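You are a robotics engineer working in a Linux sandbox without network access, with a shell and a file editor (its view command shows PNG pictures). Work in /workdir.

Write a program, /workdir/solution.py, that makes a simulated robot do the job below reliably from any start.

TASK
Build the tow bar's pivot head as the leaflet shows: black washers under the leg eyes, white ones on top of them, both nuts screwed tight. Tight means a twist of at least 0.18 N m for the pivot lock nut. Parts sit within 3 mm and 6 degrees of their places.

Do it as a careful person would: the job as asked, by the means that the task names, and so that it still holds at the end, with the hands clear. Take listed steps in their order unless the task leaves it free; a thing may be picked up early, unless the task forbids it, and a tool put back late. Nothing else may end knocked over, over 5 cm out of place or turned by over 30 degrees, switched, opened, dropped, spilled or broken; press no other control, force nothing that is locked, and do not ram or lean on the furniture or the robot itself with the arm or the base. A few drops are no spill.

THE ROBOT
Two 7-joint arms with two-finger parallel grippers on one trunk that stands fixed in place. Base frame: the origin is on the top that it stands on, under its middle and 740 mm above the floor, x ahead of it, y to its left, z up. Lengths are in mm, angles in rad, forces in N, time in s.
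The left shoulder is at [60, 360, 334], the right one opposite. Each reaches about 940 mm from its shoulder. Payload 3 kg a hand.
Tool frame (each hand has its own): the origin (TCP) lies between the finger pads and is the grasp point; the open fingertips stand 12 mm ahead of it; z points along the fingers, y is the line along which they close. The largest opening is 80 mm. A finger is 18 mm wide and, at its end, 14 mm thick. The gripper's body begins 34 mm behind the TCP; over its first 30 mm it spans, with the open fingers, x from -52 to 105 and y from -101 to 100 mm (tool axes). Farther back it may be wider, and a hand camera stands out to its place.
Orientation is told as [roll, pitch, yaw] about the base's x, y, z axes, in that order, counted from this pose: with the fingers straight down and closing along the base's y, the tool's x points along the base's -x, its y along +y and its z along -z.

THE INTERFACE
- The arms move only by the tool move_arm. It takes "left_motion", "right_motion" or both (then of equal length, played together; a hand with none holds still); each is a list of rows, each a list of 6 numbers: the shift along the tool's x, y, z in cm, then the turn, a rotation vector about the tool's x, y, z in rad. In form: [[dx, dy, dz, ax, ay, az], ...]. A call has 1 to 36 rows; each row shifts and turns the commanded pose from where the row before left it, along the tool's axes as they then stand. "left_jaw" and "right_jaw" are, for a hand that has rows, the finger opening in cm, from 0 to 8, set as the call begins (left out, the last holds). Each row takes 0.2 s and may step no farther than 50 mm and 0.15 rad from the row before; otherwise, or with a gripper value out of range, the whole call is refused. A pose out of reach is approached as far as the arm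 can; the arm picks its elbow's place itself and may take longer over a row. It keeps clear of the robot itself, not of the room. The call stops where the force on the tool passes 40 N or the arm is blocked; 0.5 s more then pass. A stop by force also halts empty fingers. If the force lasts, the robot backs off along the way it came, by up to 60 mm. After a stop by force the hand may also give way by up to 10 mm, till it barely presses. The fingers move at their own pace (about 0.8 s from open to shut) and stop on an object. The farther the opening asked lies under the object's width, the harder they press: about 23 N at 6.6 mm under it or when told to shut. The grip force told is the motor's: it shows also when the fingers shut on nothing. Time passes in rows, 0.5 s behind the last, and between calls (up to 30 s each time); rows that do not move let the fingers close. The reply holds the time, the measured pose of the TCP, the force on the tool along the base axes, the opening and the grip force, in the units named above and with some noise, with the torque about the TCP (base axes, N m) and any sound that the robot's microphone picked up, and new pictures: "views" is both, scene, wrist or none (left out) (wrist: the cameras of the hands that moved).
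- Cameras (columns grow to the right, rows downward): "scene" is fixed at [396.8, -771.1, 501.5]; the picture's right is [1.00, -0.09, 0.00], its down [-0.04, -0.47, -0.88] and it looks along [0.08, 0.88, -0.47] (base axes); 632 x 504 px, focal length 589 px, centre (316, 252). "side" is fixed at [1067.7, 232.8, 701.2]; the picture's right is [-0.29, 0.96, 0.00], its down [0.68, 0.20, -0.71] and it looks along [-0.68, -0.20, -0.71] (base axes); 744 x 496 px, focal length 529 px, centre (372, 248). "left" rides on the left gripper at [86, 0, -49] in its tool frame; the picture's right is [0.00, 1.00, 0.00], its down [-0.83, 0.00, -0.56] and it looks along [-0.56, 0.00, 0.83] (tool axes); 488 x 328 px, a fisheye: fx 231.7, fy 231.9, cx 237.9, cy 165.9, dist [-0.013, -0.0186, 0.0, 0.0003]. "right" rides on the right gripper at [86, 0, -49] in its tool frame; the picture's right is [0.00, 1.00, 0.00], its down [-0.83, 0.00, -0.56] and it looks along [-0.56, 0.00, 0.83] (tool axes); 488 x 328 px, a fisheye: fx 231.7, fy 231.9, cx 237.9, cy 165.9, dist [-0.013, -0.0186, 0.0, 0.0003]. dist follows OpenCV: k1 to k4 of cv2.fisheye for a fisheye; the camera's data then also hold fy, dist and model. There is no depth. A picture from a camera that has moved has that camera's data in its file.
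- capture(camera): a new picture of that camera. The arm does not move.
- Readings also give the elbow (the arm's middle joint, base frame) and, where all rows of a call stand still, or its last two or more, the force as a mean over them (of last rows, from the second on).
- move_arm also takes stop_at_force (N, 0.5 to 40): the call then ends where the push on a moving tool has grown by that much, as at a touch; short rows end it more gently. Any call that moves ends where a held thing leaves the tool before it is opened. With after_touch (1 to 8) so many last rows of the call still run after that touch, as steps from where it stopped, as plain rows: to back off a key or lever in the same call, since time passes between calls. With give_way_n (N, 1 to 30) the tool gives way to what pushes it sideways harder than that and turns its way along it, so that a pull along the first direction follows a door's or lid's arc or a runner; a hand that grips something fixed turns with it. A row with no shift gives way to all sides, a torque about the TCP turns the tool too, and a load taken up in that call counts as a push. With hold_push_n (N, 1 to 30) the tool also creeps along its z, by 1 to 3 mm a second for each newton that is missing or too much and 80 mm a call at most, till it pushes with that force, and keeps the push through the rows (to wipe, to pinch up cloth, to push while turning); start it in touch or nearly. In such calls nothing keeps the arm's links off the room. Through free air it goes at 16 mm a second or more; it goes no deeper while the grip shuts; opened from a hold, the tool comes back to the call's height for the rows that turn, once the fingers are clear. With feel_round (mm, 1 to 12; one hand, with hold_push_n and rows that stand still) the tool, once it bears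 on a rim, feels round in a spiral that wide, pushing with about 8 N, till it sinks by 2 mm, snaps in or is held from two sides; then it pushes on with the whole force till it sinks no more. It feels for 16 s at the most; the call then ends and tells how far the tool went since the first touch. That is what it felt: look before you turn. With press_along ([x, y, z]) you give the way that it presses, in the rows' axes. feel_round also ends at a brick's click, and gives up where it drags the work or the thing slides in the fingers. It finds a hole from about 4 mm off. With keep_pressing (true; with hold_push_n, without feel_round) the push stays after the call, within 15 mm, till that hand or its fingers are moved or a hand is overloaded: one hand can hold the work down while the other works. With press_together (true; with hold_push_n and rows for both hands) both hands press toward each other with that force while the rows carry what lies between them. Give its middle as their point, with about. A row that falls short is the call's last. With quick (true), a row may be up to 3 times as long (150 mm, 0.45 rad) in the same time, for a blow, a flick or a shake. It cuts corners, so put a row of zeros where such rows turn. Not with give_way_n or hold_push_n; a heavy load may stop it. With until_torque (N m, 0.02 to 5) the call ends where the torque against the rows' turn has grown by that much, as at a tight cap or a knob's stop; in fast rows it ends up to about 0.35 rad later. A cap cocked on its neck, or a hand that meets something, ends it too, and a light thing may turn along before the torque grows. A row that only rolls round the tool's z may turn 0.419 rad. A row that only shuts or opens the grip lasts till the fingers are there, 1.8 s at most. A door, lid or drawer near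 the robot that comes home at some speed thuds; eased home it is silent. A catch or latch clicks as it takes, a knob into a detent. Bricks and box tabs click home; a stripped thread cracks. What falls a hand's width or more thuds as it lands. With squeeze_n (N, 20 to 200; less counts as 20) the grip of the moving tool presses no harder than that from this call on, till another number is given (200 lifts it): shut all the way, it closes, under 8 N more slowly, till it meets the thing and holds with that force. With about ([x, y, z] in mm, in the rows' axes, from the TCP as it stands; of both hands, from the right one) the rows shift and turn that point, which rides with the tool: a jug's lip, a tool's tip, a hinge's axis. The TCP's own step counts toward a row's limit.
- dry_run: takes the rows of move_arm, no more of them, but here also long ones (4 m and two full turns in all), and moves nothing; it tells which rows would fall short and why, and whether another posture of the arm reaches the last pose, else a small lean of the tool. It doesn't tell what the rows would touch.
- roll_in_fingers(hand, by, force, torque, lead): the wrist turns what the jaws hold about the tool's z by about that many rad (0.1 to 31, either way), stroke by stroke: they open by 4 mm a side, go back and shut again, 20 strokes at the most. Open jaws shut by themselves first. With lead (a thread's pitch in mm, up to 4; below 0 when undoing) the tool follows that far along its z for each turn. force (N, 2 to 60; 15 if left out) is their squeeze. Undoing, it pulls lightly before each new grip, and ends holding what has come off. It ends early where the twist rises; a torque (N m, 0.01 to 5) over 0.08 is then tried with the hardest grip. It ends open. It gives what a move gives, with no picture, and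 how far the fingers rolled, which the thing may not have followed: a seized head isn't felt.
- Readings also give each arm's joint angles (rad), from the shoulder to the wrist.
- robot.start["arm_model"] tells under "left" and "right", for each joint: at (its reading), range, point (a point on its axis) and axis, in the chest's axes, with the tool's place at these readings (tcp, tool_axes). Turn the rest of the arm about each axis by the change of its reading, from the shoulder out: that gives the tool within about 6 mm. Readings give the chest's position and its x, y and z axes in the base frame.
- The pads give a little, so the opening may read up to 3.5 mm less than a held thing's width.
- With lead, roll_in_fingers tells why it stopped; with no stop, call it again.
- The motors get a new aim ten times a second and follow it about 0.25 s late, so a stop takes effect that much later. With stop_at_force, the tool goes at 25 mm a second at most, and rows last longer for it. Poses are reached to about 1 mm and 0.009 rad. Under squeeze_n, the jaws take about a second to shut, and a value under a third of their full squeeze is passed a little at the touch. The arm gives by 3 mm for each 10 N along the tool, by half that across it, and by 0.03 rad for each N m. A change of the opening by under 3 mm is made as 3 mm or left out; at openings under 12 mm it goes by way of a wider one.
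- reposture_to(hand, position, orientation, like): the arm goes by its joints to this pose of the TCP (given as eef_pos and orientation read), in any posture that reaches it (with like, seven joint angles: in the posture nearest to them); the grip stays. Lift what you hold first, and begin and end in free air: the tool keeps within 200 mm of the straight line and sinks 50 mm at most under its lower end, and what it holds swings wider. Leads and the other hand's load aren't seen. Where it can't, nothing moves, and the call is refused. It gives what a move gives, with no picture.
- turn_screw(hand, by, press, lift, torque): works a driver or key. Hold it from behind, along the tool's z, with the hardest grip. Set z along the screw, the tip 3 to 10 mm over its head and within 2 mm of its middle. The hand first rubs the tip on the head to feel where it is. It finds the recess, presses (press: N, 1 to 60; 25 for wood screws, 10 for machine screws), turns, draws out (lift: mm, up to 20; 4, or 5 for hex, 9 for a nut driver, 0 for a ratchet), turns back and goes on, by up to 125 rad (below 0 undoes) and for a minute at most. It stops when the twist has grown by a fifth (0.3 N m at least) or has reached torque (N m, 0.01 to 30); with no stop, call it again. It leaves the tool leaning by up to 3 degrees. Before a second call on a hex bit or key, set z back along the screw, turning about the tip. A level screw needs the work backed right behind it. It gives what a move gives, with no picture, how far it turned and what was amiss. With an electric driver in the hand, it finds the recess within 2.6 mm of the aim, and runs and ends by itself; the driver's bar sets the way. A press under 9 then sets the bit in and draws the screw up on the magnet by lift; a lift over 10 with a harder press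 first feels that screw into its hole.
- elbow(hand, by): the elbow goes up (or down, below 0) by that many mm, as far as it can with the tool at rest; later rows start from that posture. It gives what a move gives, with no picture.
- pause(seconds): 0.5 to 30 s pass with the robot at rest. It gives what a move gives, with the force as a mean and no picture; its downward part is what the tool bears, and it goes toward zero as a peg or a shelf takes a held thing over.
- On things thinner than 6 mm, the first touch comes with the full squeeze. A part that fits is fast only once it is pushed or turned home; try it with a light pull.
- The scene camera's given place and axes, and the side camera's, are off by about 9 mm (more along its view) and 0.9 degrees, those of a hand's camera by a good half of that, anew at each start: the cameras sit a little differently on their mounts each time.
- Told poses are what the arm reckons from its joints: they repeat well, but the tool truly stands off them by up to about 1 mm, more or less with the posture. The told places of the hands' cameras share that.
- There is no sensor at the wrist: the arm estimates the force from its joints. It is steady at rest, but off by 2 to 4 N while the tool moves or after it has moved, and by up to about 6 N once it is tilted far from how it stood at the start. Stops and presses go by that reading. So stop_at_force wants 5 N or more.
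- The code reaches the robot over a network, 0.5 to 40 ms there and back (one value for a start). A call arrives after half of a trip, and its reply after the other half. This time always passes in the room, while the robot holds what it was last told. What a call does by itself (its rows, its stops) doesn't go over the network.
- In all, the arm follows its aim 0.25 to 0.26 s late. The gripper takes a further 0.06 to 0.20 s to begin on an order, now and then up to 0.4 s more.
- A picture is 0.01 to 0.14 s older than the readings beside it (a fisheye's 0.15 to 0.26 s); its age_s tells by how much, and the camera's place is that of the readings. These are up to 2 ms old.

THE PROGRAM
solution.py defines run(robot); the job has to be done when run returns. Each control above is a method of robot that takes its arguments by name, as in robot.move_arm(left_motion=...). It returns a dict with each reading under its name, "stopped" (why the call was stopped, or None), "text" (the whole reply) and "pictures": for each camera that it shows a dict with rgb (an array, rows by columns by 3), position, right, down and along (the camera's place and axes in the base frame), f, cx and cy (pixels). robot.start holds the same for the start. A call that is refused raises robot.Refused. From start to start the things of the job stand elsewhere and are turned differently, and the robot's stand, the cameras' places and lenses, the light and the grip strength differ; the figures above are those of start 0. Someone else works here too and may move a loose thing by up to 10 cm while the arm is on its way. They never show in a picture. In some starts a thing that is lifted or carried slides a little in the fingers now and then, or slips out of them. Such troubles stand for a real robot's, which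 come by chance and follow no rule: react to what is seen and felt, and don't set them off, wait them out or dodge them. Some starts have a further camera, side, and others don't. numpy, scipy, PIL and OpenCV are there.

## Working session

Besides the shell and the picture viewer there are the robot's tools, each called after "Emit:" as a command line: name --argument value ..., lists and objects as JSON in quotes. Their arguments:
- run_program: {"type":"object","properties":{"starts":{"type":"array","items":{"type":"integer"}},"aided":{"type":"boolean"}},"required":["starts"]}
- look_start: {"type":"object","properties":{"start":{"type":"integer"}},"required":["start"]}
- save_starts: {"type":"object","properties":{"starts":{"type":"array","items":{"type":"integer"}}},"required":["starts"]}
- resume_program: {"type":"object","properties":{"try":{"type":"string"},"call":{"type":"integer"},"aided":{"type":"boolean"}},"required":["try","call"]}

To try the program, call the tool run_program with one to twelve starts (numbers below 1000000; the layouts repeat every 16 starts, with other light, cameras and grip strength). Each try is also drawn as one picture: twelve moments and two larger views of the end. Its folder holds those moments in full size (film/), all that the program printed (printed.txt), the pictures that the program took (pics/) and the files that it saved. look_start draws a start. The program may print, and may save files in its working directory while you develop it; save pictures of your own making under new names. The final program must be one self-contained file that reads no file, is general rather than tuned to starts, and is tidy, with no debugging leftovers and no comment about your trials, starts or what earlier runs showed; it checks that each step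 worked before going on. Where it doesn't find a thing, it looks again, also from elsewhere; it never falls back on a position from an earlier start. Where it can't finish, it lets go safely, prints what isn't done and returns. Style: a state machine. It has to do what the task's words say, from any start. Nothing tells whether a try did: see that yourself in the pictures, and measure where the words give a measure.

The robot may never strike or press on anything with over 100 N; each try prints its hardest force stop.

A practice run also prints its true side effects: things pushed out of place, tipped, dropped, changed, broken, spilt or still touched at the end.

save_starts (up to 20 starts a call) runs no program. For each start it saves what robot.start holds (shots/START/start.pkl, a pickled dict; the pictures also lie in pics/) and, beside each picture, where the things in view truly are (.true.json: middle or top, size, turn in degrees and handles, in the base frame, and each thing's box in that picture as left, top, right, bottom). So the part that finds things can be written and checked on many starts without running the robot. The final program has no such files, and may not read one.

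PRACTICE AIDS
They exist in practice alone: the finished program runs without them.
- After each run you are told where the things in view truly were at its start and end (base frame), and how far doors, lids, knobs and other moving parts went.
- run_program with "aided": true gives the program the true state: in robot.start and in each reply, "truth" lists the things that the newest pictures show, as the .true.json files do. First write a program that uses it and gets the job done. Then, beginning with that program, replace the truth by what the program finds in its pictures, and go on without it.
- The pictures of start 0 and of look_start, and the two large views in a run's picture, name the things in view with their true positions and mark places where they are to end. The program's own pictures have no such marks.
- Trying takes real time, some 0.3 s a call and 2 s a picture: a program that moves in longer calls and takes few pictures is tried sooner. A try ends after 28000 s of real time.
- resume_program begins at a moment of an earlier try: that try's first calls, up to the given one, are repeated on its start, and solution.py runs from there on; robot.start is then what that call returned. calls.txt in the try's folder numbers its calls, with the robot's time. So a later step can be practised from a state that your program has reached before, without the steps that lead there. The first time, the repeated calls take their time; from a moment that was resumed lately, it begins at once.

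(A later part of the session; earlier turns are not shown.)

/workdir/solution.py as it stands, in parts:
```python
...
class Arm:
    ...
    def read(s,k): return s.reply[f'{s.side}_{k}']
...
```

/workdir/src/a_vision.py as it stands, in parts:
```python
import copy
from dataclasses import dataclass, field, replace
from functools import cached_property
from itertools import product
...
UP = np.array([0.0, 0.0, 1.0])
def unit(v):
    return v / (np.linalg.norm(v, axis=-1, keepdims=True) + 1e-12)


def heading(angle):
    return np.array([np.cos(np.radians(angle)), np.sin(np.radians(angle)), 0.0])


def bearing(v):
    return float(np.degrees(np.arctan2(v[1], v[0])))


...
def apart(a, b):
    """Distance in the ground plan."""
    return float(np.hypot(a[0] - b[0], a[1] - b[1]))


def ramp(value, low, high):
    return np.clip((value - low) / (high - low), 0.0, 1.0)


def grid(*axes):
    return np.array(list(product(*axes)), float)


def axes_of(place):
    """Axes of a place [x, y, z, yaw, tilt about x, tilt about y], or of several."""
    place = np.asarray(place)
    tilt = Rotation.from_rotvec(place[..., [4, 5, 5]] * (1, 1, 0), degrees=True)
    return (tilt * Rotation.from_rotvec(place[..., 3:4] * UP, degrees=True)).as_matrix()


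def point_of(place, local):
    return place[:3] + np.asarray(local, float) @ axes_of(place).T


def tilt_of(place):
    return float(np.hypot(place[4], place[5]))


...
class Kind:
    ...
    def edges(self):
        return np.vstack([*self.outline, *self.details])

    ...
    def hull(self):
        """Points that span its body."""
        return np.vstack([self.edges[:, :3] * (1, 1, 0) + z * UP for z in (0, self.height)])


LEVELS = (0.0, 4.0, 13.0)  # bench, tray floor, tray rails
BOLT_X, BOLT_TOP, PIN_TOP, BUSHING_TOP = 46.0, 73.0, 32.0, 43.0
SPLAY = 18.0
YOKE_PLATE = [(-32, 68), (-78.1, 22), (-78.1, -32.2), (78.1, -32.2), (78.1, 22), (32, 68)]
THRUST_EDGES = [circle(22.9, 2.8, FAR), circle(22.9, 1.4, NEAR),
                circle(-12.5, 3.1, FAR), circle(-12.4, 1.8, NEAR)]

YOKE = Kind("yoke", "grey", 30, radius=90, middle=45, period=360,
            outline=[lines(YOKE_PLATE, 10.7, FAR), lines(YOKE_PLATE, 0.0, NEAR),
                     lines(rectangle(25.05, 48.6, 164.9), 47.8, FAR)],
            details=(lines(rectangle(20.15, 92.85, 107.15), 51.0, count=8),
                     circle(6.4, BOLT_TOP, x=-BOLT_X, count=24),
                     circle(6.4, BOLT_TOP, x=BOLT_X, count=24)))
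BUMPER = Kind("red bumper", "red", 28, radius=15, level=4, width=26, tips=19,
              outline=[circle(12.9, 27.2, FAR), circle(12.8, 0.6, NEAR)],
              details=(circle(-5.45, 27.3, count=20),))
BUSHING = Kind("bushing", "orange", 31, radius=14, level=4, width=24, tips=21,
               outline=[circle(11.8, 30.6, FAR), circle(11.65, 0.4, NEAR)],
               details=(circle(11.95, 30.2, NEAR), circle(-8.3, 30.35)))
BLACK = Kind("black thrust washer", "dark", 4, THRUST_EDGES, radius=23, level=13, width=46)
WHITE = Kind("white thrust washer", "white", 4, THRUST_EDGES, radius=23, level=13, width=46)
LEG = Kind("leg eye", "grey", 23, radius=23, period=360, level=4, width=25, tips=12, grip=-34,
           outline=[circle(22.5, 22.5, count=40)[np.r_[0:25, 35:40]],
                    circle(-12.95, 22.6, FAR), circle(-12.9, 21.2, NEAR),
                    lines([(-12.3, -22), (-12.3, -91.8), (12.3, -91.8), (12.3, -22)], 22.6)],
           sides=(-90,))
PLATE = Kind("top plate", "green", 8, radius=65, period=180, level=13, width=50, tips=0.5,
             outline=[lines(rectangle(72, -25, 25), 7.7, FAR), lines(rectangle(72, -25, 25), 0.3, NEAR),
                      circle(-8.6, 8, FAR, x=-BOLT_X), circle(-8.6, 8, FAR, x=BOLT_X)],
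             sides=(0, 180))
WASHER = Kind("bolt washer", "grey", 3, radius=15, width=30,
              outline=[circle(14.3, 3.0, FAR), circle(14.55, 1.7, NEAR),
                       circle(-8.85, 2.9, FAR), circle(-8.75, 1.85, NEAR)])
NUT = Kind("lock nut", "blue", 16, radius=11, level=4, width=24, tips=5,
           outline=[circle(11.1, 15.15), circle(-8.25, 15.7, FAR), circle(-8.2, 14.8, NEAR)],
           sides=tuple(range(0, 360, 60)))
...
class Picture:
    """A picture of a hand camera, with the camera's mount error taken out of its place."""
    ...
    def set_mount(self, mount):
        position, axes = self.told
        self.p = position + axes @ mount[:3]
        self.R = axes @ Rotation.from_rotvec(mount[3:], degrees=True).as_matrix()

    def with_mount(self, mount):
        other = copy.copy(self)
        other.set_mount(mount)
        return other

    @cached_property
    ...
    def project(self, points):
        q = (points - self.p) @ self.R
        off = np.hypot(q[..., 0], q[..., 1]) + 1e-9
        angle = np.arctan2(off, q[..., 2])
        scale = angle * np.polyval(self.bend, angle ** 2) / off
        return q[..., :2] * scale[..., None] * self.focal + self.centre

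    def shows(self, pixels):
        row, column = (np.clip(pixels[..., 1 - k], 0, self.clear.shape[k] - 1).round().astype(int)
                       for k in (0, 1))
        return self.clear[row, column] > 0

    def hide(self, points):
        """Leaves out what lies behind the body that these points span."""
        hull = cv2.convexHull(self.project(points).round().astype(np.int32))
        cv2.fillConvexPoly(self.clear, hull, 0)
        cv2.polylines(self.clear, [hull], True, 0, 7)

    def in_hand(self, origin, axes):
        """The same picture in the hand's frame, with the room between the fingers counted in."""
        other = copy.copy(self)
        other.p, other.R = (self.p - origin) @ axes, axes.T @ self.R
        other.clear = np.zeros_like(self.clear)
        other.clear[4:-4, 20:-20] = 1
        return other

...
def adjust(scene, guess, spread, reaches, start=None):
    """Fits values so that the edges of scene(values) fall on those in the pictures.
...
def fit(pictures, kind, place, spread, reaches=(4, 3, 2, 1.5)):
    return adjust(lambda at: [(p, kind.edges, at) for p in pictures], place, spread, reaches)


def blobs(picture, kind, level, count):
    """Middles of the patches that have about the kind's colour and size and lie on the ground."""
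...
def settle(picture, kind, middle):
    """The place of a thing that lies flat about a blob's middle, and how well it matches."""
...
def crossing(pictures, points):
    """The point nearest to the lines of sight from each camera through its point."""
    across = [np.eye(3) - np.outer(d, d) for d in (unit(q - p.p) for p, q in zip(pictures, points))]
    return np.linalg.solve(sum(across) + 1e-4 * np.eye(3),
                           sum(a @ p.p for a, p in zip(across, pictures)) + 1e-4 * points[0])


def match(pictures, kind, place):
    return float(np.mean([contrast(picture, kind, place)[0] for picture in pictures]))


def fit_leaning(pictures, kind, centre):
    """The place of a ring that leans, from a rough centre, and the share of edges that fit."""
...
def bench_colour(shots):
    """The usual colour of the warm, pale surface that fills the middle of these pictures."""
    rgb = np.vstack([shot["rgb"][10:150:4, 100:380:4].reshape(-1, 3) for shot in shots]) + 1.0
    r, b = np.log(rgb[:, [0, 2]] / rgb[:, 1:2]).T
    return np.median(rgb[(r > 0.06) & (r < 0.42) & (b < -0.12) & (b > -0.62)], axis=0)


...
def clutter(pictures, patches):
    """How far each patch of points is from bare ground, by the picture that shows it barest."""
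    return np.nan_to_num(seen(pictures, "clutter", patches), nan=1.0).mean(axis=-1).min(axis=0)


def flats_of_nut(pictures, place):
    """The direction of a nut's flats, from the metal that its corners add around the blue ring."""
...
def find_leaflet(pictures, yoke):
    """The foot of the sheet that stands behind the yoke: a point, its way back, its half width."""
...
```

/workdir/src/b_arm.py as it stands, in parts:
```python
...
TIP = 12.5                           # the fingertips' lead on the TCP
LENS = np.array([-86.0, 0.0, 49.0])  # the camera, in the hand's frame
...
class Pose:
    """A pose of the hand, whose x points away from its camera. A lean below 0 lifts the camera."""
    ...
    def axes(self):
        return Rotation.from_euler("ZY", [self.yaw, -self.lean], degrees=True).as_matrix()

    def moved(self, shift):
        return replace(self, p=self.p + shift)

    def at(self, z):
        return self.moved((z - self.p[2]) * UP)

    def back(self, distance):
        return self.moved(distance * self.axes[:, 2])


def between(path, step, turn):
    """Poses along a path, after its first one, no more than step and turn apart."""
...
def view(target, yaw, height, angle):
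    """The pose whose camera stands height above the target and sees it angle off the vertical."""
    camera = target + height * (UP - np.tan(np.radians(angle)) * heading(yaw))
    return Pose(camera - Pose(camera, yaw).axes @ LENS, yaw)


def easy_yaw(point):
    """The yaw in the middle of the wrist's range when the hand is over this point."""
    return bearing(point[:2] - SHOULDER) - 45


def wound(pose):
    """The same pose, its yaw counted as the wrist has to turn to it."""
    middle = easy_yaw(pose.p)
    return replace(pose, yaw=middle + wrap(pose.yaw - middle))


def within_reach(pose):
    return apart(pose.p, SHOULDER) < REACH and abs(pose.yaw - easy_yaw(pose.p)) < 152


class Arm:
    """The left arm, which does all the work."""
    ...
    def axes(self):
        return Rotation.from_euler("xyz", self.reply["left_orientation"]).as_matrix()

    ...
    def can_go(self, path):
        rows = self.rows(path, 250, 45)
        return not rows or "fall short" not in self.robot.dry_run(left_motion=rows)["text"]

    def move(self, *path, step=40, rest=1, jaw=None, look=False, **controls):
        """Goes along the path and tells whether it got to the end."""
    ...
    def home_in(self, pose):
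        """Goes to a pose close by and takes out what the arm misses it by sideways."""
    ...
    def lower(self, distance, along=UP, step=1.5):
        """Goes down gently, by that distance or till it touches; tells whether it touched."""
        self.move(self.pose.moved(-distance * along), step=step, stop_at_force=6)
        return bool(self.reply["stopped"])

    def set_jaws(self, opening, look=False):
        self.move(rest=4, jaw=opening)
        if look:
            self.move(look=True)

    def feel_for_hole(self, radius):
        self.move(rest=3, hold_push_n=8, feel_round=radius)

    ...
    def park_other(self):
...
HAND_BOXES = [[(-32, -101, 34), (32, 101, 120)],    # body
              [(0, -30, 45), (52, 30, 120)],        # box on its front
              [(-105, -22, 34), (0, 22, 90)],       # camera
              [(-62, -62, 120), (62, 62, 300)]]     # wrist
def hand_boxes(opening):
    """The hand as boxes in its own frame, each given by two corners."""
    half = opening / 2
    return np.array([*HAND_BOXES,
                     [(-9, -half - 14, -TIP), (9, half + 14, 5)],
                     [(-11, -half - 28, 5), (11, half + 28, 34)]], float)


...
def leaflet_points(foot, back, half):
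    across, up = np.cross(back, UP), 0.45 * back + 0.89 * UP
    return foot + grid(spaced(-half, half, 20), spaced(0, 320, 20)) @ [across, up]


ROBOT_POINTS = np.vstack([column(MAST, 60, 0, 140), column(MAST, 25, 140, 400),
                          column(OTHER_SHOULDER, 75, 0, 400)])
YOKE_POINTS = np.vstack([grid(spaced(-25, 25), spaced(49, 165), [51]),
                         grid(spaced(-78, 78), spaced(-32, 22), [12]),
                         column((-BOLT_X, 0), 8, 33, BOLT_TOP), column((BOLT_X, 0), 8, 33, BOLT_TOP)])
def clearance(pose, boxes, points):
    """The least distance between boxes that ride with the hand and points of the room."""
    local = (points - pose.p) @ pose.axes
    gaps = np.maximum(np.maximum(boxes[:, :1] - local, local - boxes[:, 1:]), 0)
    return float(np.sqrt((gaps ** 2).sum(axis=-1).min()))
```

```bash
cd /workdir; python3 - <<'EOF'
import re
p='src/a_vision.py'; s=open(p).read()
s=s.replace('''def tilt_of(place):''','''def place_from(origin, axes):
    hinge = np.cross(UP, axes[:, 2])
    tilt = unit(hinge) * np.arctan2(np.linalg.norm(hinge), axes[2, 2])
    yaw = bearing(Rotation.from_rotvec(-tilt).apply(axes[:, 0]))
    return np.array([*origin, yaw, *np.degrees(tilt[:2])])


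def tilt_of(place):''')
s=s.replace("from dataclasses import dataclass, field, replace\n","from collections import Counter\nfrom dataclasses import dataclass, replace\nfrom enum import Enum, auto\n")
s=s.replace('''        other = copy.copy(self)
        other.set_mount(mount)
        return other
''','''        other = copy.copy(self)
        other.set_mount(mount)
        return other
''')
s=s.replace('''    def hide(self, points):
        """Leaves out what lies behind the body that these points span."""
        hull = cv2.convexHull(self.project(points).round().astype(np.int32))
        cv2.fillConvexPoly(self.clear, hull, 0)
        cv2.polylines(self.clear, [hull], True, 0, 7)
''','''    def without(self, points):
        """The same picture, less what lies behind the body that these points span."""
        other = copy.copy(self)
        other.clear = self.clear.copy()
        hull = cv2.convexHull(self.project(points).round().astype(np.int32))
        cv2.fillConvexPoly(other.clear, hull, 0)
        cv2.polylines(other.clear, [hull], True, 0, 7)
        return other
''')
s=s.replace('''        """Points that span its body."""
        return np.vstack([self.edges[:, :3] * (1, 1, 0) + z * UP for z in (0, self.height)])
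''','''        """Points that span its body."""
        return np.vstack([self.edges[:, :3] * (1, 1, 0) + z * UP for z in (0, self.height)])

    @cached_property
    def bounds(self):
        return np.array([self.hull.min(axis=0), self.hull.max(axis=0)])

    def leeway(self, shift, rise, turn, tilt=0):
        return [shift, shift, rise, turn if self.period else 0, tilt, tilt]
''')
open(p,'w').write(s)
p='src/b_arm.py'; s=open(p).read()
s=s.replace('''    half = opening / 2
    return np.array([*HAND_BOXES,
                     [(-9, -half - 14, -TIP), (9, half + 14, 5)],
                     [(-11, -half - 28, 5), (11, half + 28, 34)]], float)
''','''    half = opening / 2
    finger = np.array([[(-9, half, -TIP), (9, half + 14, 5)], [(-11, half, 5), (11, half + 28, 34)]])
    return np.vstack([HAND_BOXES, finger, np.sort(finger * (1, -1, 1), axis=1)])
''')
open(p,'w').write(s)
EOF
cat > src/c_job.py <<'EOF'


# ---------------------------------------------------------------------------------------------
# The job
# ---------------------------------------------------------------------------------------------

@dataclass(frozen=True)
class Step:
    """A part to be put on the yoke, in the yoke's frame."""
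    kind: Kind
    x: float          # of its hole
    seat: float       # height of its underside once it is in place
    entry: float      # height of the pin, bolt or bushing that it has to fit over
    yaw: float = 0.0


def pair(kind, seat, entry, splay=0.0):
    return [Step(kind, side * BOLT_X, seat, entry, side * splay) for side in (1, -1)]


STEPS = [Step(BUMPER, 0, 12, PIN_TOP), *pair(BUSHING, 12, BOLT_TOP), *pair(BLACK, 12, BUSHING_TOP),
         *pair(LEG, 16, BUSHING_TOP, SPLAY), *pair(WHITE, 39, BUSHING_TOP), Step(PLATE, 0, 43, BOLT_TOP),
         *pair(WASHER, 51, BOLT_TOP), *pair(NUT, 54, BOLT_TOP)]

# Camera places (x, y) and the hand's yaw that together cover the bench in front of the robot.
SCAN = [(525, 295, -45), (290, 130, -45), (120, -75, -45), (225, -190, -45), (420, 0, -45),
        (600, 200, -45), (330, -90, -135), (390, -305, -225), (580, -115, -225), (740, 85, -225),
        (415, 5, -215)]
SCAN_ROUNDS = [(280, 0, 0), (215, 0, 0), (240, 50, 40), (190, -40, -50)]  # height and shift

THREAD_LEAD = 2.0
TIGHT = 0.3
LOWEST_TCP = BOLT_TOP - 31.5  # any lower, and the gripper's body would meet a bolt


class State(Enum):
    PREPARE = auto()
    SURVEY = auto()
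    CALIBRATE = auto()
    CHOOSE = auto()
    INSPECT = auto()
    GRASP = auto()
    CARRY = auto()
    INSERT = auto()
    SCREW = auto()
    RELEASE = auto()
    VERIFY = auto()
    SET_DOWN = auto()
    RECOVER = auto()
    FINISH = auto()
    GIVE_UP = auto()


class Stuck(Exception):
    """The job cannot go on."""


class Job:
    """One method for each state; each returns the state that follows."""

    def __init__(self, robot):
        self.robot, self.arm = robot, Arm(robot)
        self.mount, self.bench = np.zeros(6), None
        self.yoke, self.fixtures = None, ROBOT_POINTS
        self.done, self.tries = 0, Counter()
        self.scan, self.leads = [], {}    # the last survey and the places where parts may lie
        self.part, self.close_ups = None, []
        self.held = None                  # the part's place in the hand
        self.trouble = ""

    def run(self):
        state = State.PREPARE
        while state:
            note(state.name, self.done, t=True)  #D
            try:
                state = getattr(self, state.name.lower())()
            except (Stuck, self.robot.Refused) as trouble:
                self.trouble = str(trouble)
                state = None if state is State.GIVE_UP else State.GIVE_UP

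    # ----- what the states share -----

    @property
    def step(self):
        return STEPS[self.done]

    @property
    def kind(self):
        return self.step.kind

    def attempt(self, what, limit):
        """Counts an attempt within the present step and tells how many came before it."""
        self.tries[what] += 1
        if self.tries[what] > limit:
            raise Stuck(f"could not {what}")
        return self.tries[what] - 1

    def seat_of(self, step):
        return np.array([*point_of(self.yoke, (step.x, 0, step.seat)), self.yoke[3] + step.yaw, 0, 0])

    def bodies_on_yoke(self):
        return [point_of(self.seat_of(step), step.kind.hull) for step in STEPS[:self.done]]

    def obstacles(self):
        if self.yoke is None:
            return self.fixtures
        return np.vstack([self.fixtures, point_of(self.yoke, YOKE_POINTS),
                          *(body[len(body) // 2::3] for body in self.bodies_on_yoke())])

    def picture(self):
        return Picture(self.arm.shot, self.mount, self.bench)

    def way_to(self, goal, opening, then=()):
        """A path to the goal that clears the room and that the arm can follow, or None."""
        if not all(map(within_reach, (goal, *then))):
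            return None
        here, room, boxes = self.arm.pose, self.obstacles(), hand_boxes(opening)
        if min(clearance(pose, boxes, room) for pose in (goal, *then)) < 3:
            return None
        lowest = 65
        if self.held is not None:
            load = point_of(self.held, self.kind.hull)
            boxes = np.vstack([boxes, [[load.min(axis=0), load.max(axis=0)]]])
            lowest = max(lowest, 50 - load[:, 2].min())
        heights = sorted({max(here.p[2], goal.p[2], z) for z in (lowest, lowest + 45, 200)})
        ways = [[here.at(z), goal.at(z)] for z in heights]
        if self.yoke is not None:
            hub, middle = point_of(self.yoke, (0, 0, heights[-1])), easy_yaw(self.yoke)
            turn = [Pose(hub, np.clip(end.yaw, middle - 145, middle + 145), end.lean) for end in (here, goal)]
            ways.append([here.at(hub[2]), *turn, goal.at(hub[2])])
        for way in ways:
            if (all(clearance(pose, boxes, room) > 7 for pose in between(way, 15, 8))
                    and self.arm.can_go([*way, goal, *then])):
                return [*way, goal]
        return None

    def travel(self, goal, opening=None, then=(), look=True):
        """Goes to the goal, if there is a way, and takes a picture there."""
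        way = self.way_to(goal, opening or self.arm.width, then)
        return bool(way) and self.arm.move(*way, jaw=opening, look=look, step=40 if self.held is None else 25)

    def look_at(self, target, height, angles, yaw=None, unlike=None):
        """A picture of the target at the first of the angles that the hand can take up."""
        yaw = self.arm.pose.yaw if yaw is None else yaw
        for angle, turn in product(angles, (0, -30, 30, -60, 60, -90, 90, -135, 135, 180)):
            pose = wound(view(target, yaw + turn, height, angle))
            sight = unit(pose.p + pose.axes @ LENS - target)
            if unlike and sight @ unit(unlike.p - target) > np.cos(np.radians(18)):
                continue
            if self.travel(pose):
                return self.picture()
        return None

    def add_leads(self, pictures):
        """Notes where these pictures may show a part of the kind that is due."""
        kind, leads = self.kind, self.leads.setdefault(self.kind, [])
        for picture in pictures:
            for body in self.bodies_on_yoke():
                picture = picture.without(body)
            for middle in blobs(picture, kind, kind.level, 4):
                place, share, gain = settle(picture, kind, middle)
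                if share * gain > 0.03:
                    leads.append((share * gain, place))
        leads.sort(key=lambda lead: -lead[0])

    def drop_leads(self, place):
        self.leads[self.kind] = [lead for lead in self.leads[self.kind] if apart(lead[1], place) > 22]

    def holds(self):
        return -5 < self.arm.width - self.kind.width < 3

    def see_in_hand(self, picture, leeway):
        """Finds the part between the fingers; tells the share of its edges that fit."""
        inside = picture.in_hand(self.arm.p, self.arm.axes)
        spread = np.array(self.kind.leeway(1, 0.5, 1, 2)) * leeway
        place, share = fit([inside], self.kind, self.held, spread, (2 * leeway + 1, 2.5, 2, 1.5))
        note("  in hand", place, "moved", place - self.held, share, match([inside], self.kind, place), pic=True)  #D
        return place, share

    def hand_over_seat(self, height):
        """The hand's poses that hold the part level over its seat, its underside at that height."""
        origin = point_of(self.yoke, (self.step.x, 0, height))
        if self.kind.period:
            yaws = self.step.yaw - self.held[3] + np.arange(0, 360, self.kind.period)
        else:
            yaws = (180 if self.step.x > 0 else 0) + np.array([0, -15, 15, -30, 30, 180])
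        poses = [Pose(origin, self.yoke[3] + yaw, self.held[5]) for yaw in yaws]
        poses = [wound(pose.moved(-pose.axes @ self.held[:3])) for pose in poses]
        return [pose for pose in poses if within_reach(pose)]

    def underside(self):
        return self.arm.p[2] + self.arm.axes[2] @ self.held[:3]

    # ----- finding the yoke -----

    def prepare(self):
        self.arm.park_other()
        self.arm.set_jaws(60)
        return State.SURVEY

    def survey(self):
        height, *shift = SCAN_ROUNDS[(self.attempt("find the next part", 5) + bool(self.scan)) % 4]
        shots = []
        for x, y, yaw in SCAN:
            if self.travel(view(np.array([x + shift[0], y + shift[1], 0.0]), yaw, height, 0)):
                shots.append(self.arm.shot)
            else: note("no survey from", x, y)  #D
        if not shots:
            raise Stuck("could not look over the bench")
        if self.bench is None:
            self.bench = bench_colour(shots)
        self.scan, self.leads = [Picture(shot, self.mount, self.bench) for shot in shots], {}
        return State.CALIBRATE if self.yoke is None else State.CHOOSE

    def calibrate(self):
        """Measures the yoke's place and the camera's mount together, from three sides."""
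        found = [(*settle(picture, YOKE, middle), picture)
                 for picture in self.scan for middle in blobs(picture, YOKE, 0, 1)]
        rough = max(found, key=lambda result: result[1] * result[2], default=None)
        if rough is None or rough[1] * rough[2] < 0.15:
            return State.SURVEY
        self.yoke = rough[0] * (1, 1, 0, 1, 0, 0)
        self.note_leaflet()
        target = point_of(self.yoke, (0, 40, 30))
        sides = [[self.look_at(target, height, [angle], self.yoke[3] + turn) for height, angle in views]
                 for turn, views in ((-180, ((200, 22), (135, 30))), (-90, ((200, 38), (140, 28))),
                                     (0, ((200, 22), (135, 30))))]
        high, low = ([picture for picture in row if picture] for row in zip(*sides))
        high += [p for p in self.scan if apart(p.p, target) < 260 and p.shows(p.project(target))]

        def scene(pictures):
            return lambda values: [(p.with_mount(values[6:]), YOKE.edges, values[:6]) for p in pictures]

        guess, spread = np.append(self.yoke, self.mount), [10, 10, 0, 3, 0, 0, 6, 6, 6, 0.6, 0.6, 0.6]
        values = adjust(scene(high), guess, spread, (14, 14, 14, 10, 8, 6))[0]
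        values, share = adjust(scene(high + low), guess, spread, (8, 6, 4, 3, 2, 1.5, 1.5), values)
        note("calibrated", self.yoke[[0, 1, 3]], values, share, len(high), len(low), self.bench)  #D
        if share < 0.6:
            self.yoke = None
            return State.SURVEY
        self.yoke, self.mount = values[:6], values[6:]
        self.scan = [picture.with_mount(self.mount) for picture in self.scan + high[:3]]
        self.note_leaflet()
        return State.CHOOSE

    def note_leaflet(self):
        leaflet = find_leaflet(self.scan, self.yoke)
        note("leaflet", *(leaflet or ()))  #D
        if leaflet:
            self.fixtures = np.vstack([ROBOT_POINTS, leaflet_points(*leaflet)])

    # ----- fetching a part -----

    def choose(self):
        if self.done == len(STEPS):
            return State.FINISH
        if self.kind not in self.leads:
            self.add_leads(self.scan)
        if not self.leads[self.kind]:
            return State.SURVEY
        note(self.kind.name, [(round(s, 2), *p[:2].round().astype(int).tolist()) for s, p in self.leads[self.kind][:8]])  #D
        self.part, self.tries["look again"] = self.leads[self.kind][0][1], 0
        return State.INSPECT

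    def inspect(self):
        """Measures the part from two sides, and makes sure that it is what it seemed."""
        self.attempt("make out the next part", 40)
        kind, turn = self.kind, 90 * self.tries["look again"]
        self.tries["look again"] += 1
        place, pictures, middles = self.part, [], []
        for height, angles in ((160, (22, 32, 42)), (115, (42, 20, 46))):
            picture = self.look_at(point_of(place, kind.bounds.mean(axis=0)), height, angles,
                                   self.arm.pose.yaw + turn, unlike=pictures[0] if pictures else None)
            near = blobs(picture, kind, place[2], 12) if picture else []
            near = sorted(near, key=lambda middle: apart(middle, place))
            if not near or apart(near[0], place) > 25:
                note("  nothing there", pic=True)  #D
                self.drop_leads(self.part)
                self.add_leads([picture] if picture else [])
                return State.CHOOSE
            if not pictures:
                place, turn = settle(picture, kind, near[0])[0], 0
            pictures.append(picture)
            middles.append(near[0] + kind.height * UP)
        place, share = fit(pictures, kind, place, kind.leeway(5, 8, 4), (6, 4, 3, 2, 1.5))
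        note("  flat", place, share, match(pictures, kind, place), pic=True)  #D
        level = min(LEVELS, key=lambda z: abs(z - place[2]))
        if share > 0.6 and match(pictures, kind, place) > 0.3 and abs(level - place[2]) < 2.5:
            place[2] = level
            self.part, self.close_ups = fit(pictures, kind, place, kind.leeway(3, 0, 3))[0], pictures
            return State.GRASP
        if kind.height < 5:
            place, share = fit_leaning(pictures, kind, crossing(pictures, middles))
            note("  leaning", place, share, match(pictures, kind, place))  #D
            if share > 0.6 and tilt_of(place) > 8 and place[2] < 22:
                self.part, self.close_ups = place, pictures
                return State.GRASP
        if self.tries["look again"] < 2:
            return State.INSPECT
        self.drop_leads(self.part)
        return State.CHOOSE

    def grasps(self, opening):
        """The hand's poses that would grip the part, those with most room for the fingers first."""
        kind, place = self.kind, self.part
        foot = point_of(place, (0, kind.grip, kind.tips))
        yaws, leans = place[3] + np.array(kind.sides or range(0, 360, 15)), (0, -30, -40, -50)
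        if kind is NUT:
            yaws += flats_of_nut(self.close_ups, place) - place[3]
        if tilt_of(place) > 8:
            downhill = bearing(axes_of(place)[:, 2])
            drop = kind.width / 2 * np.sin(np.radians(tilt_of(place)))
            foot = foot + 6 * heading(downhill) - min(4, drop - 1) * UP
            yaws, leans = (downhill, downhill + 180), (0,)
        across = np.linspace(kind.width / 2 + 3, opening / 2 + 15, 8)
        prints = grid(np.linspace(-10, 10, 9), np.append(across, -across), [0])
        room, boxes, ranked = self.obstacles(), hand_boxes(opening), []
        for yaw, lean in product(yaws, leans):
            pose = wound(Pose(foot, yaw, lean))
            corner = 9 if lean and kind.height < 10 else 0
            pose = pose.moved(pose.axes @ (-corner, 0, TIP))
            ground = (foot * (1, 1, 0) + place[2] * UP) + prints @ Pose(foot, yaw).axes.T
            cost = (clutter(self.close_ups, ground) - lean / 60 + abs(pose.yaw - self.arm.pose.yaw) / 2000
                    + 0.3 * ramp(clearance(pose, boxes, room), 25, 3) + self.tries[round(yaw / 15) % 24] / 2)
            ranked.append((cost, pose))
        return [pose for _, pose in sorted(ranked, key=lambda entry: entry[0])]

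    def grasp(self):
        self.attempt(f"grip the {self.kind.name}", 12)
        kind, arm, opening = self.kind, self.arm, self.kind.width + 11
        pose = next((pose for pose in self.grasps(opening)
                     if self.travel(pose.back(35), opening, then=[pose])), None)
        if pose is None:
            self.drop_leads(self.part)
            return State.CHOOSE
        self.tries["look again"] = 0
        place, share = fit([self.picture()], kind, self.part, kind.leeway(1.5, 0, 1))
        note("  above", pose.p, pose.yaw, pose.lean, "moved", place - self.part, share, pic=True)  #D
        if share < 0.4 or apart(place, self.part) > 3:
            return State.INSPECT
        pose, self.part = pose.moved(place[:3] - self.part[:3]), place
        on_ground = kind is WASHER and tilt_of(place) < 8
        if arm.home_in(pose.back(24)) and not arm.lower(17, pose.axes[:, 2], step=3):
            arm.lower(9 if on_ground else 7, pose.axes[:, 2], step=1)
        note("  down", arm.p - pose.p, arm.reply["stopped"], arm.reply["left_contact_force"])  #D
        if arm.p[2] - pose.p[2] > 2:
            self.tries[round(pose.yaw / 15) % 24] += 1
            return State.RECOVER
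        arm.set_jaws(0)
        self.held = place_from((place[:3] - arm.p) @ arm.axes, arm.axes.T @ axes_of(place))
        note("  gripped", arm.width, self.held)  #D
        self.held[1], self.held[4] = 0, 0
        self.held[3] = 90 * round(self.held[3] / 90) if kind.period else 0
        if not self.holds():
            return State.RECOVER
        self.drop_leads(place)
        arm.move(arm.pose.back(15), step=5)
        return State.CARRY

    # ----- putting it on -----

    def carry(self):
        """Brings the part over its seat, and checks its place in the hand and the yoke's."""
        self.attempt(f"bring the {self.kind.name} to the yoke", 12)
        if not any(self.holds() and self.travel(pose) for pose in self.hand_over_seat(BOLT_TOP + 10)):
            return State.SET_DOWN if self.holds() else State.RECOVER
        picture = self.picture()
        held, share = self.see_in_hand(picture, 1)
        if share < 0.4:
            return State.SET_DOWN
        self.held = held
        load = self.arm.p + point_of(held, self.kind.hull) @ self.arm.axes.T
        yoke, share = fit([picture.without(load)], YOKE, self.yoke, YOKE.leeway(0.5, 0, 0.3))
        note("  yoke", (yoke - self.yoke)[[0, 1, 3]], share)  #D
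        return State.INSERT

    def insert(self):
        self.attempt(f"fit the {self.kind.name}", 6)
        step, arm = self.step, self.arm
        above = min(self.hand_over_seat(step.entry + 3), key=lambda pose: abs(pose.yaw - arm.pose.yaw))
        bottom = max(above.p[2] - (step.entry + 3 - step.seat) - 1, LOWEST_TCP)
        clear = above.at(max(above.p[2], above.p[2] + BOLT_TOP - step.entry))
        if not arm.home_in(clear):
            return State.CARRY
        if clear.p[2] > above.p[2] and not arm.lower(clear.p[2] - above.p[2], step=3):
            arm.home_in(above)
        touched = arm.lower(min(8, arm.pose.p[2] - bottom), step=1)
        note("  entry", self.underside(), touched, arm.reply["left_contact_force"], (arm.p - above.p)[:2])  #D
        if step.kind is NUT:
            return State.SCREW
        goal = step.seat + 1.5 if step.kind is not BLACK else step.entry - 8
        for _ in range(3):
            if not touched and arm.pose.p[2] > bottom + 0.2:
                touched = arm.lower(arm.pose.p[2] - bottom, step=2)
                note("  lowered", self.underside(), touched, arm.reply["left_contact_force"])  #D
            if not touched or self.underside() < goal or not self.holds():
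                break
            arm.feel_for_hole(3)
            touched = False
            note("  felt", self.underside(), (arm.p - above.p)[:2], arm.reply["left_contact_force"], extra=arm.reply)  #D
        if not self.holds():
            return State.RECOVER
        if self.underside() < goal + 1.5:
            return State.RELEASE
        arm.move(arm.pose.at(clear.p[2]), step=5)
        return State.CARRY

    def screw(self):
        for _ in range(6):
            self.arm.screw(25, THREAD_LEAD, TIGHT)
            note("  screwed", self.underside(), self.arm.pose.yaw, self.arm.width, extra=self.arm.reply)  #D
            if self.underside() < self.step.seat + 2.5:
                break
        return State.RELEASE

    def release(self):
        self.arm.set_jaws(self.kind.width + 9)
        self.held = None
        self.arm.move(self.arm.pose.at(max(self.arm.pose.p[2], BOLT_TOP) + 25), step=10)
        return State.VERIFY

    def verify(self):
        """Looks whether the part sits in its place, and where the yoke is now."""
        seat = self.seat_of(self.step)
        picture = self.look_at(point_of(self.yoke, (self.step.x, 0, 30)), 140, (24, 34),
                               self.yoke[3] + (180 if self.step.x > 0 else 0))
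        yoke, share = fit([picture], YOKE, self.yoke, YOKE.leeway(1.5, 0, 1))
        note("  yoke", (yoke - self.yoke)[[0, 1, 3]], share, pic=True)  #D
        self.yoke = yoke
        seat = self.seat_of(self.step)
        place, share = fit([picture], self.kind, seat, self.kind.leeway(0.5, 2, 3, 3))
        note("  seated", place - seat, share, match([picture], self.kind, place))  #D
        self.done += 1
        self.tries.clear()
        return State.CHOOSE

    # ----- when something goes wrong -----

    def set_down(self):
        raise Stuck("set down")

    def recover(self):
        """Opens the hand, which has missed or lost the part, and looks for the part again."""
        note("  recover", self.arm.p, self.arm.width, extra=self.arm.reply)  #D
        self.arm.set_jaws(self.kind.width + 11)
        self.held = None
        self.arm.move(self.arm.pose.back(35), step=10)
        return State.INSPECT

    def finish(self):
        self.arm.move(self.arm.pose.at(220))
        print("The pivot head is built and both nuts are tight.")

    def give_up(self):
        print(f"Stopped: {self.trouble}. Not done:", ", ".join(s.kind.name for s in STEPS[self.done:]))


def run(robot):
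    robot = Spy(robot)  #D
    Job(robot).run()
EOF
cat > dev/debug.py <<'EOF'


class Spy:
    now = None
    def __init__(s, robot):
        s.r, s.start, s.Refused, s.n, s.pic, s.t, s.dry = robot, robot.start, robot.Refused, 0, 0, 0, 0
        Spy.now = s
    def __getattr__(s, name):
        def call(**kw):
            s.n += 1; s.dry += name == "dry_run"
            reply = getattr(s.r, name)(**kw)
            if reply.get("pictures"): s.pic = s.n
            s.t = reply.get("time", s.t)
            if reply.get("stopped") and "stop_at_force" not in kw: print("  !!", s.n, name, reply["stopped"])
            for line in reply["text"].split("\n"):
                if "sound" in line or "heard" in line: print("  !!", s.n, line)
            return reply
        return call


def note(*args, t=False, pic=False, extra=None):
    def f(a):
        if isinstance(a, (np.ndarray, list)) and len(a) and not isinstance(a[0], tuple):
            return "[" + " ".join(f"{v:.1f}" for v in np.ravel(a)) + "]"
        return f"{a:.2f}" if isinstance(a, (float, np.floating)) else str(a)
    s = Spy.now
    tail = [f"t={s.t:.0f} #{s.n}"] * t + [f"pic{s.pic}"] * pic
    if extra: tail += [l for l in extra["text"].split("\n") if not l.startswith(("left_", "right_", "chest", "time", "truth", "stops so", "left joints", "right joints"))]
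    LOG.write(" ".join([*map(f, args), *tail]) + "\n"); LOG.flush()


LOG = open("log.txt", "w")
EOF
cat > dev/build.py <<'EOF'
"""build.py [final] : puts the sources together into solution.py"""
import sys,re,glob
final='final' in sys.argv
s=''.join(open(f).read() for f in sorted(glob.glob('/workdir/src/[a-z]_*.py')))
if final:
    s=''.join(l for l in s.splitlines(True) if not l.rstrip().endswith('#D'))
else:
    s+=open('/workdir/dev/debug.py').read()
    for f in sys.argv[1:]: s+='\n'+open(f).read()
compile(s,'solution.py','exec')
open('/workdir/solution.py','w').write(s); print(len(s.splitlines()),'lines')
EOF
sed -i 's/print("  !!", s.n, name, reply\["stopped"\])/note("  !!", s.n, name, reply["stopped"])/; s/print("  !!", s.n, line)/note("  !!", s.n, line)/' dev/debug.py
python3 dev/build.py; python3 -m pyflakes solution.py 2>&1 | head
```

```text
1153 lines
python3.13: No module named pyflakes
```

Emit:
run_program --starts '[0,4]'

```text
start 0: the program ran to its end; ended at 863 s after 527 calls; force stops 0; side effects: pv washer0 is still touched; picture: runs/015_start0/film.png
truly, at the start (base frame, mm): tow bar yoke middle [396.0, 43.0, 37.0], turned 45.0 degrees; pivot bushing middle [134.0, -148.0, 20.0], turned 45.0 degrees; black thrust washer middle [290.0, -283.0, 15.0], turned 45.0 degrees; leg eye middle [614.0, 110.0, 16.0], turned 45.0 degrees; white thrust washer middle [237.0, -230.0, 15.0], turned 45.0 degrees; pivot bolt washer middle [388.0, -278.0, 2.0], turned 96.0 degrees; pivot bushing middle [219.0, -64.0, 20.0], turned 45.0 degrees; black thrust washer middle [354.0, -219.0, 15.0], turned 45.0 degrees; leg eye middle [668.0, 164.0, 16.0], turned 45.0 degrees; white thrust washer middle [301.0, -166.0, 15.0],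 turned 45.0 degrees; pivot bolt washer middle [304.0, -35.0, 2.0], turned -50.0 degrees; leg bumper middle [177.0, -106.0, 18.0], turned 45.0 degrees; yoke top plate middle [569.0, 251.0, 17.0], turned 45.0 degrees; pivot lock nut middle [749.0, 176.0, 12.0], turned 45.0 degrees; pivot lock nut middle [696.0, 229.0, 12.0], turned 45.0 degrees; pivot leg tray middle [629.0, 191.0, 7.0], turned 45.0 degrees
truly, at the end (base frame, mm): tow bar yoke middle [393.0, 44.0, 37.0], turned 44.0 degrees; pivot bushing middle [406.0, -36.0, 28.0], turned -99.0 degrees; black thrust washer middle [406.0, -36.0, 14.0], turned -93.0 degrees; leg eye middle [418.0, -69.0, 26.0], turned 21.0 degrees; white thrust washer middle [473.0, 27.0, 41.0], turned -16.0 degrees; pivot bolt washer middle [409.0, -38.0, 86.0], turned -179.0 degrees; pivot bushing middle [473.0, 27.0, 28.0], turned -86.0 degrees; black thrust washer middle [472.0, 27.0, 14.0], turned 149.0 degrees; leg eye middle [504.0, 12.0, 27.0], turned 64.0 degrees; white thrust washer middle [408.0, -34.0, 44.0], turned -149.0 degrees; pivot bolt washer middle [472.0, 28.0, 53.0], turned 129.0 degrees; leg bumper middle [439.0, -5.0, 26.0], turned 89.0 degrees; yoke top plate middle [439.0, -4.0, 49.0], turned 44.0 degrees; pivot lock nut middle [749.0, 176.0, 12.0], turned 45.0 degrees; pivot lock nut middle [696.0, 229.0, 12.0], turned 45.0 degrees; pivot washer tray middle [255.0, -184.0, 7.0], turned 45.0 degrees
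Stopped: could not fit the bolt washer. Not done: bolt washer, lock nut, lock nut

start 4: the program ran to its end; ended at 1160 s after 554 calls; force stops 1, the hardest at 40 N; side effects: none; picture: runs/015_start4/film.png
truly, at the start (base frame, mm): tow bar yoke middle [406.0, 15.0, 37.0], turned 45.0 degrees; pivot bushing middle [137.0, -159.0, 20.0], turned 46.0 degrees; black thrust washer middle [295.0, -290.0, 15.0], turned 46.0 degrees; leg eye middle [614.0, 110.0, 16.0], turned 45.0 degrees; white thrust washer middle [241.0, -238.0, 15.0], turned 46.0 degrees; pivot bolt washer middle [587.0, -78.0, 2.0], turned -159.0 degrees; pivot bushing middle [220.0, -73.0, 20.0], turned 46.0 degrees; black thrust washer middle [357.0, -225.0, 15.0], turned 46.0 degrees; leg eye middle [668.0, 164.0, 16.0], turned 45.0 degrees; white thrust washer middle [303.0, -173.0, 15.0], turned 46.0 degrees; pivot bolt washer middle [360.0, -107.0, 2.0], turned 167.0 degrees; leg bumper middle [178.0, -116.0, 18.0], turned 46.0 degrees; yoke top plate middle [569.0, 251.0, 17.0], turned 45.0 degrees; pivot lock nut middle [749.0, 176.0, 12.0], turned 45.0 degrees; pivot lock nut middle [696.0, 229.0, 12.0], turned 45.0 degrees; pivot leg tray middle [629.0, 191.0, 7.0], turned 45.0 degrees
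truly, at the end (base frame, mm): tow bar yoke middle [406.0, 15.0, 37.0], turned 45.0 degrees; pivot bushing middle [420.0, -65.0, 28.0], turned -102.0 degrees; black thrust washer middle [420.0, -65.0, 14.0], turned -74.0 degrees; leg eye middle [436.0, -96.0, 27.0], turned 27.0 degrees; white thrust washer middle [420.0, -65.0, 41.0], turned -28.0 degrees; pivot bolt washer middle [486.0, 0.0, 52.0], turned 140.0 degrees; pivot bushing middle [486.0, 0.0, 28.0], turned -88.0 degrees; black thrust washer middle [486.0, 0.0, 14.0], turned -75.0 degrees; leg eye middle [516.0, -16.0, 27.0], turned 62.0 degrees; white thrust washer middle [486.0, 0.0, 41.0], turned -75.0 degrees; pivot bolt washer middle [420.0, -65.0, 52.0], turned 180.0 degrees; leg bumper middle [453.0, -33.0, 26.0], turned 91.0 degrees; yoke top plate middle [453.0, -32.0, 47.0], turned 44.0 degrees; pivot lock nut middle [420.0, -65.0, 62.0], turned -151.0 degrees; pivot lock nut middle [486.0, 0.0, 62.0], turned -3.0 degrees; pivot washer tray middle [258.0, -192.0, 7.0], turned 46.0 degrees
The pivot head is built and both nuts are tight.
```

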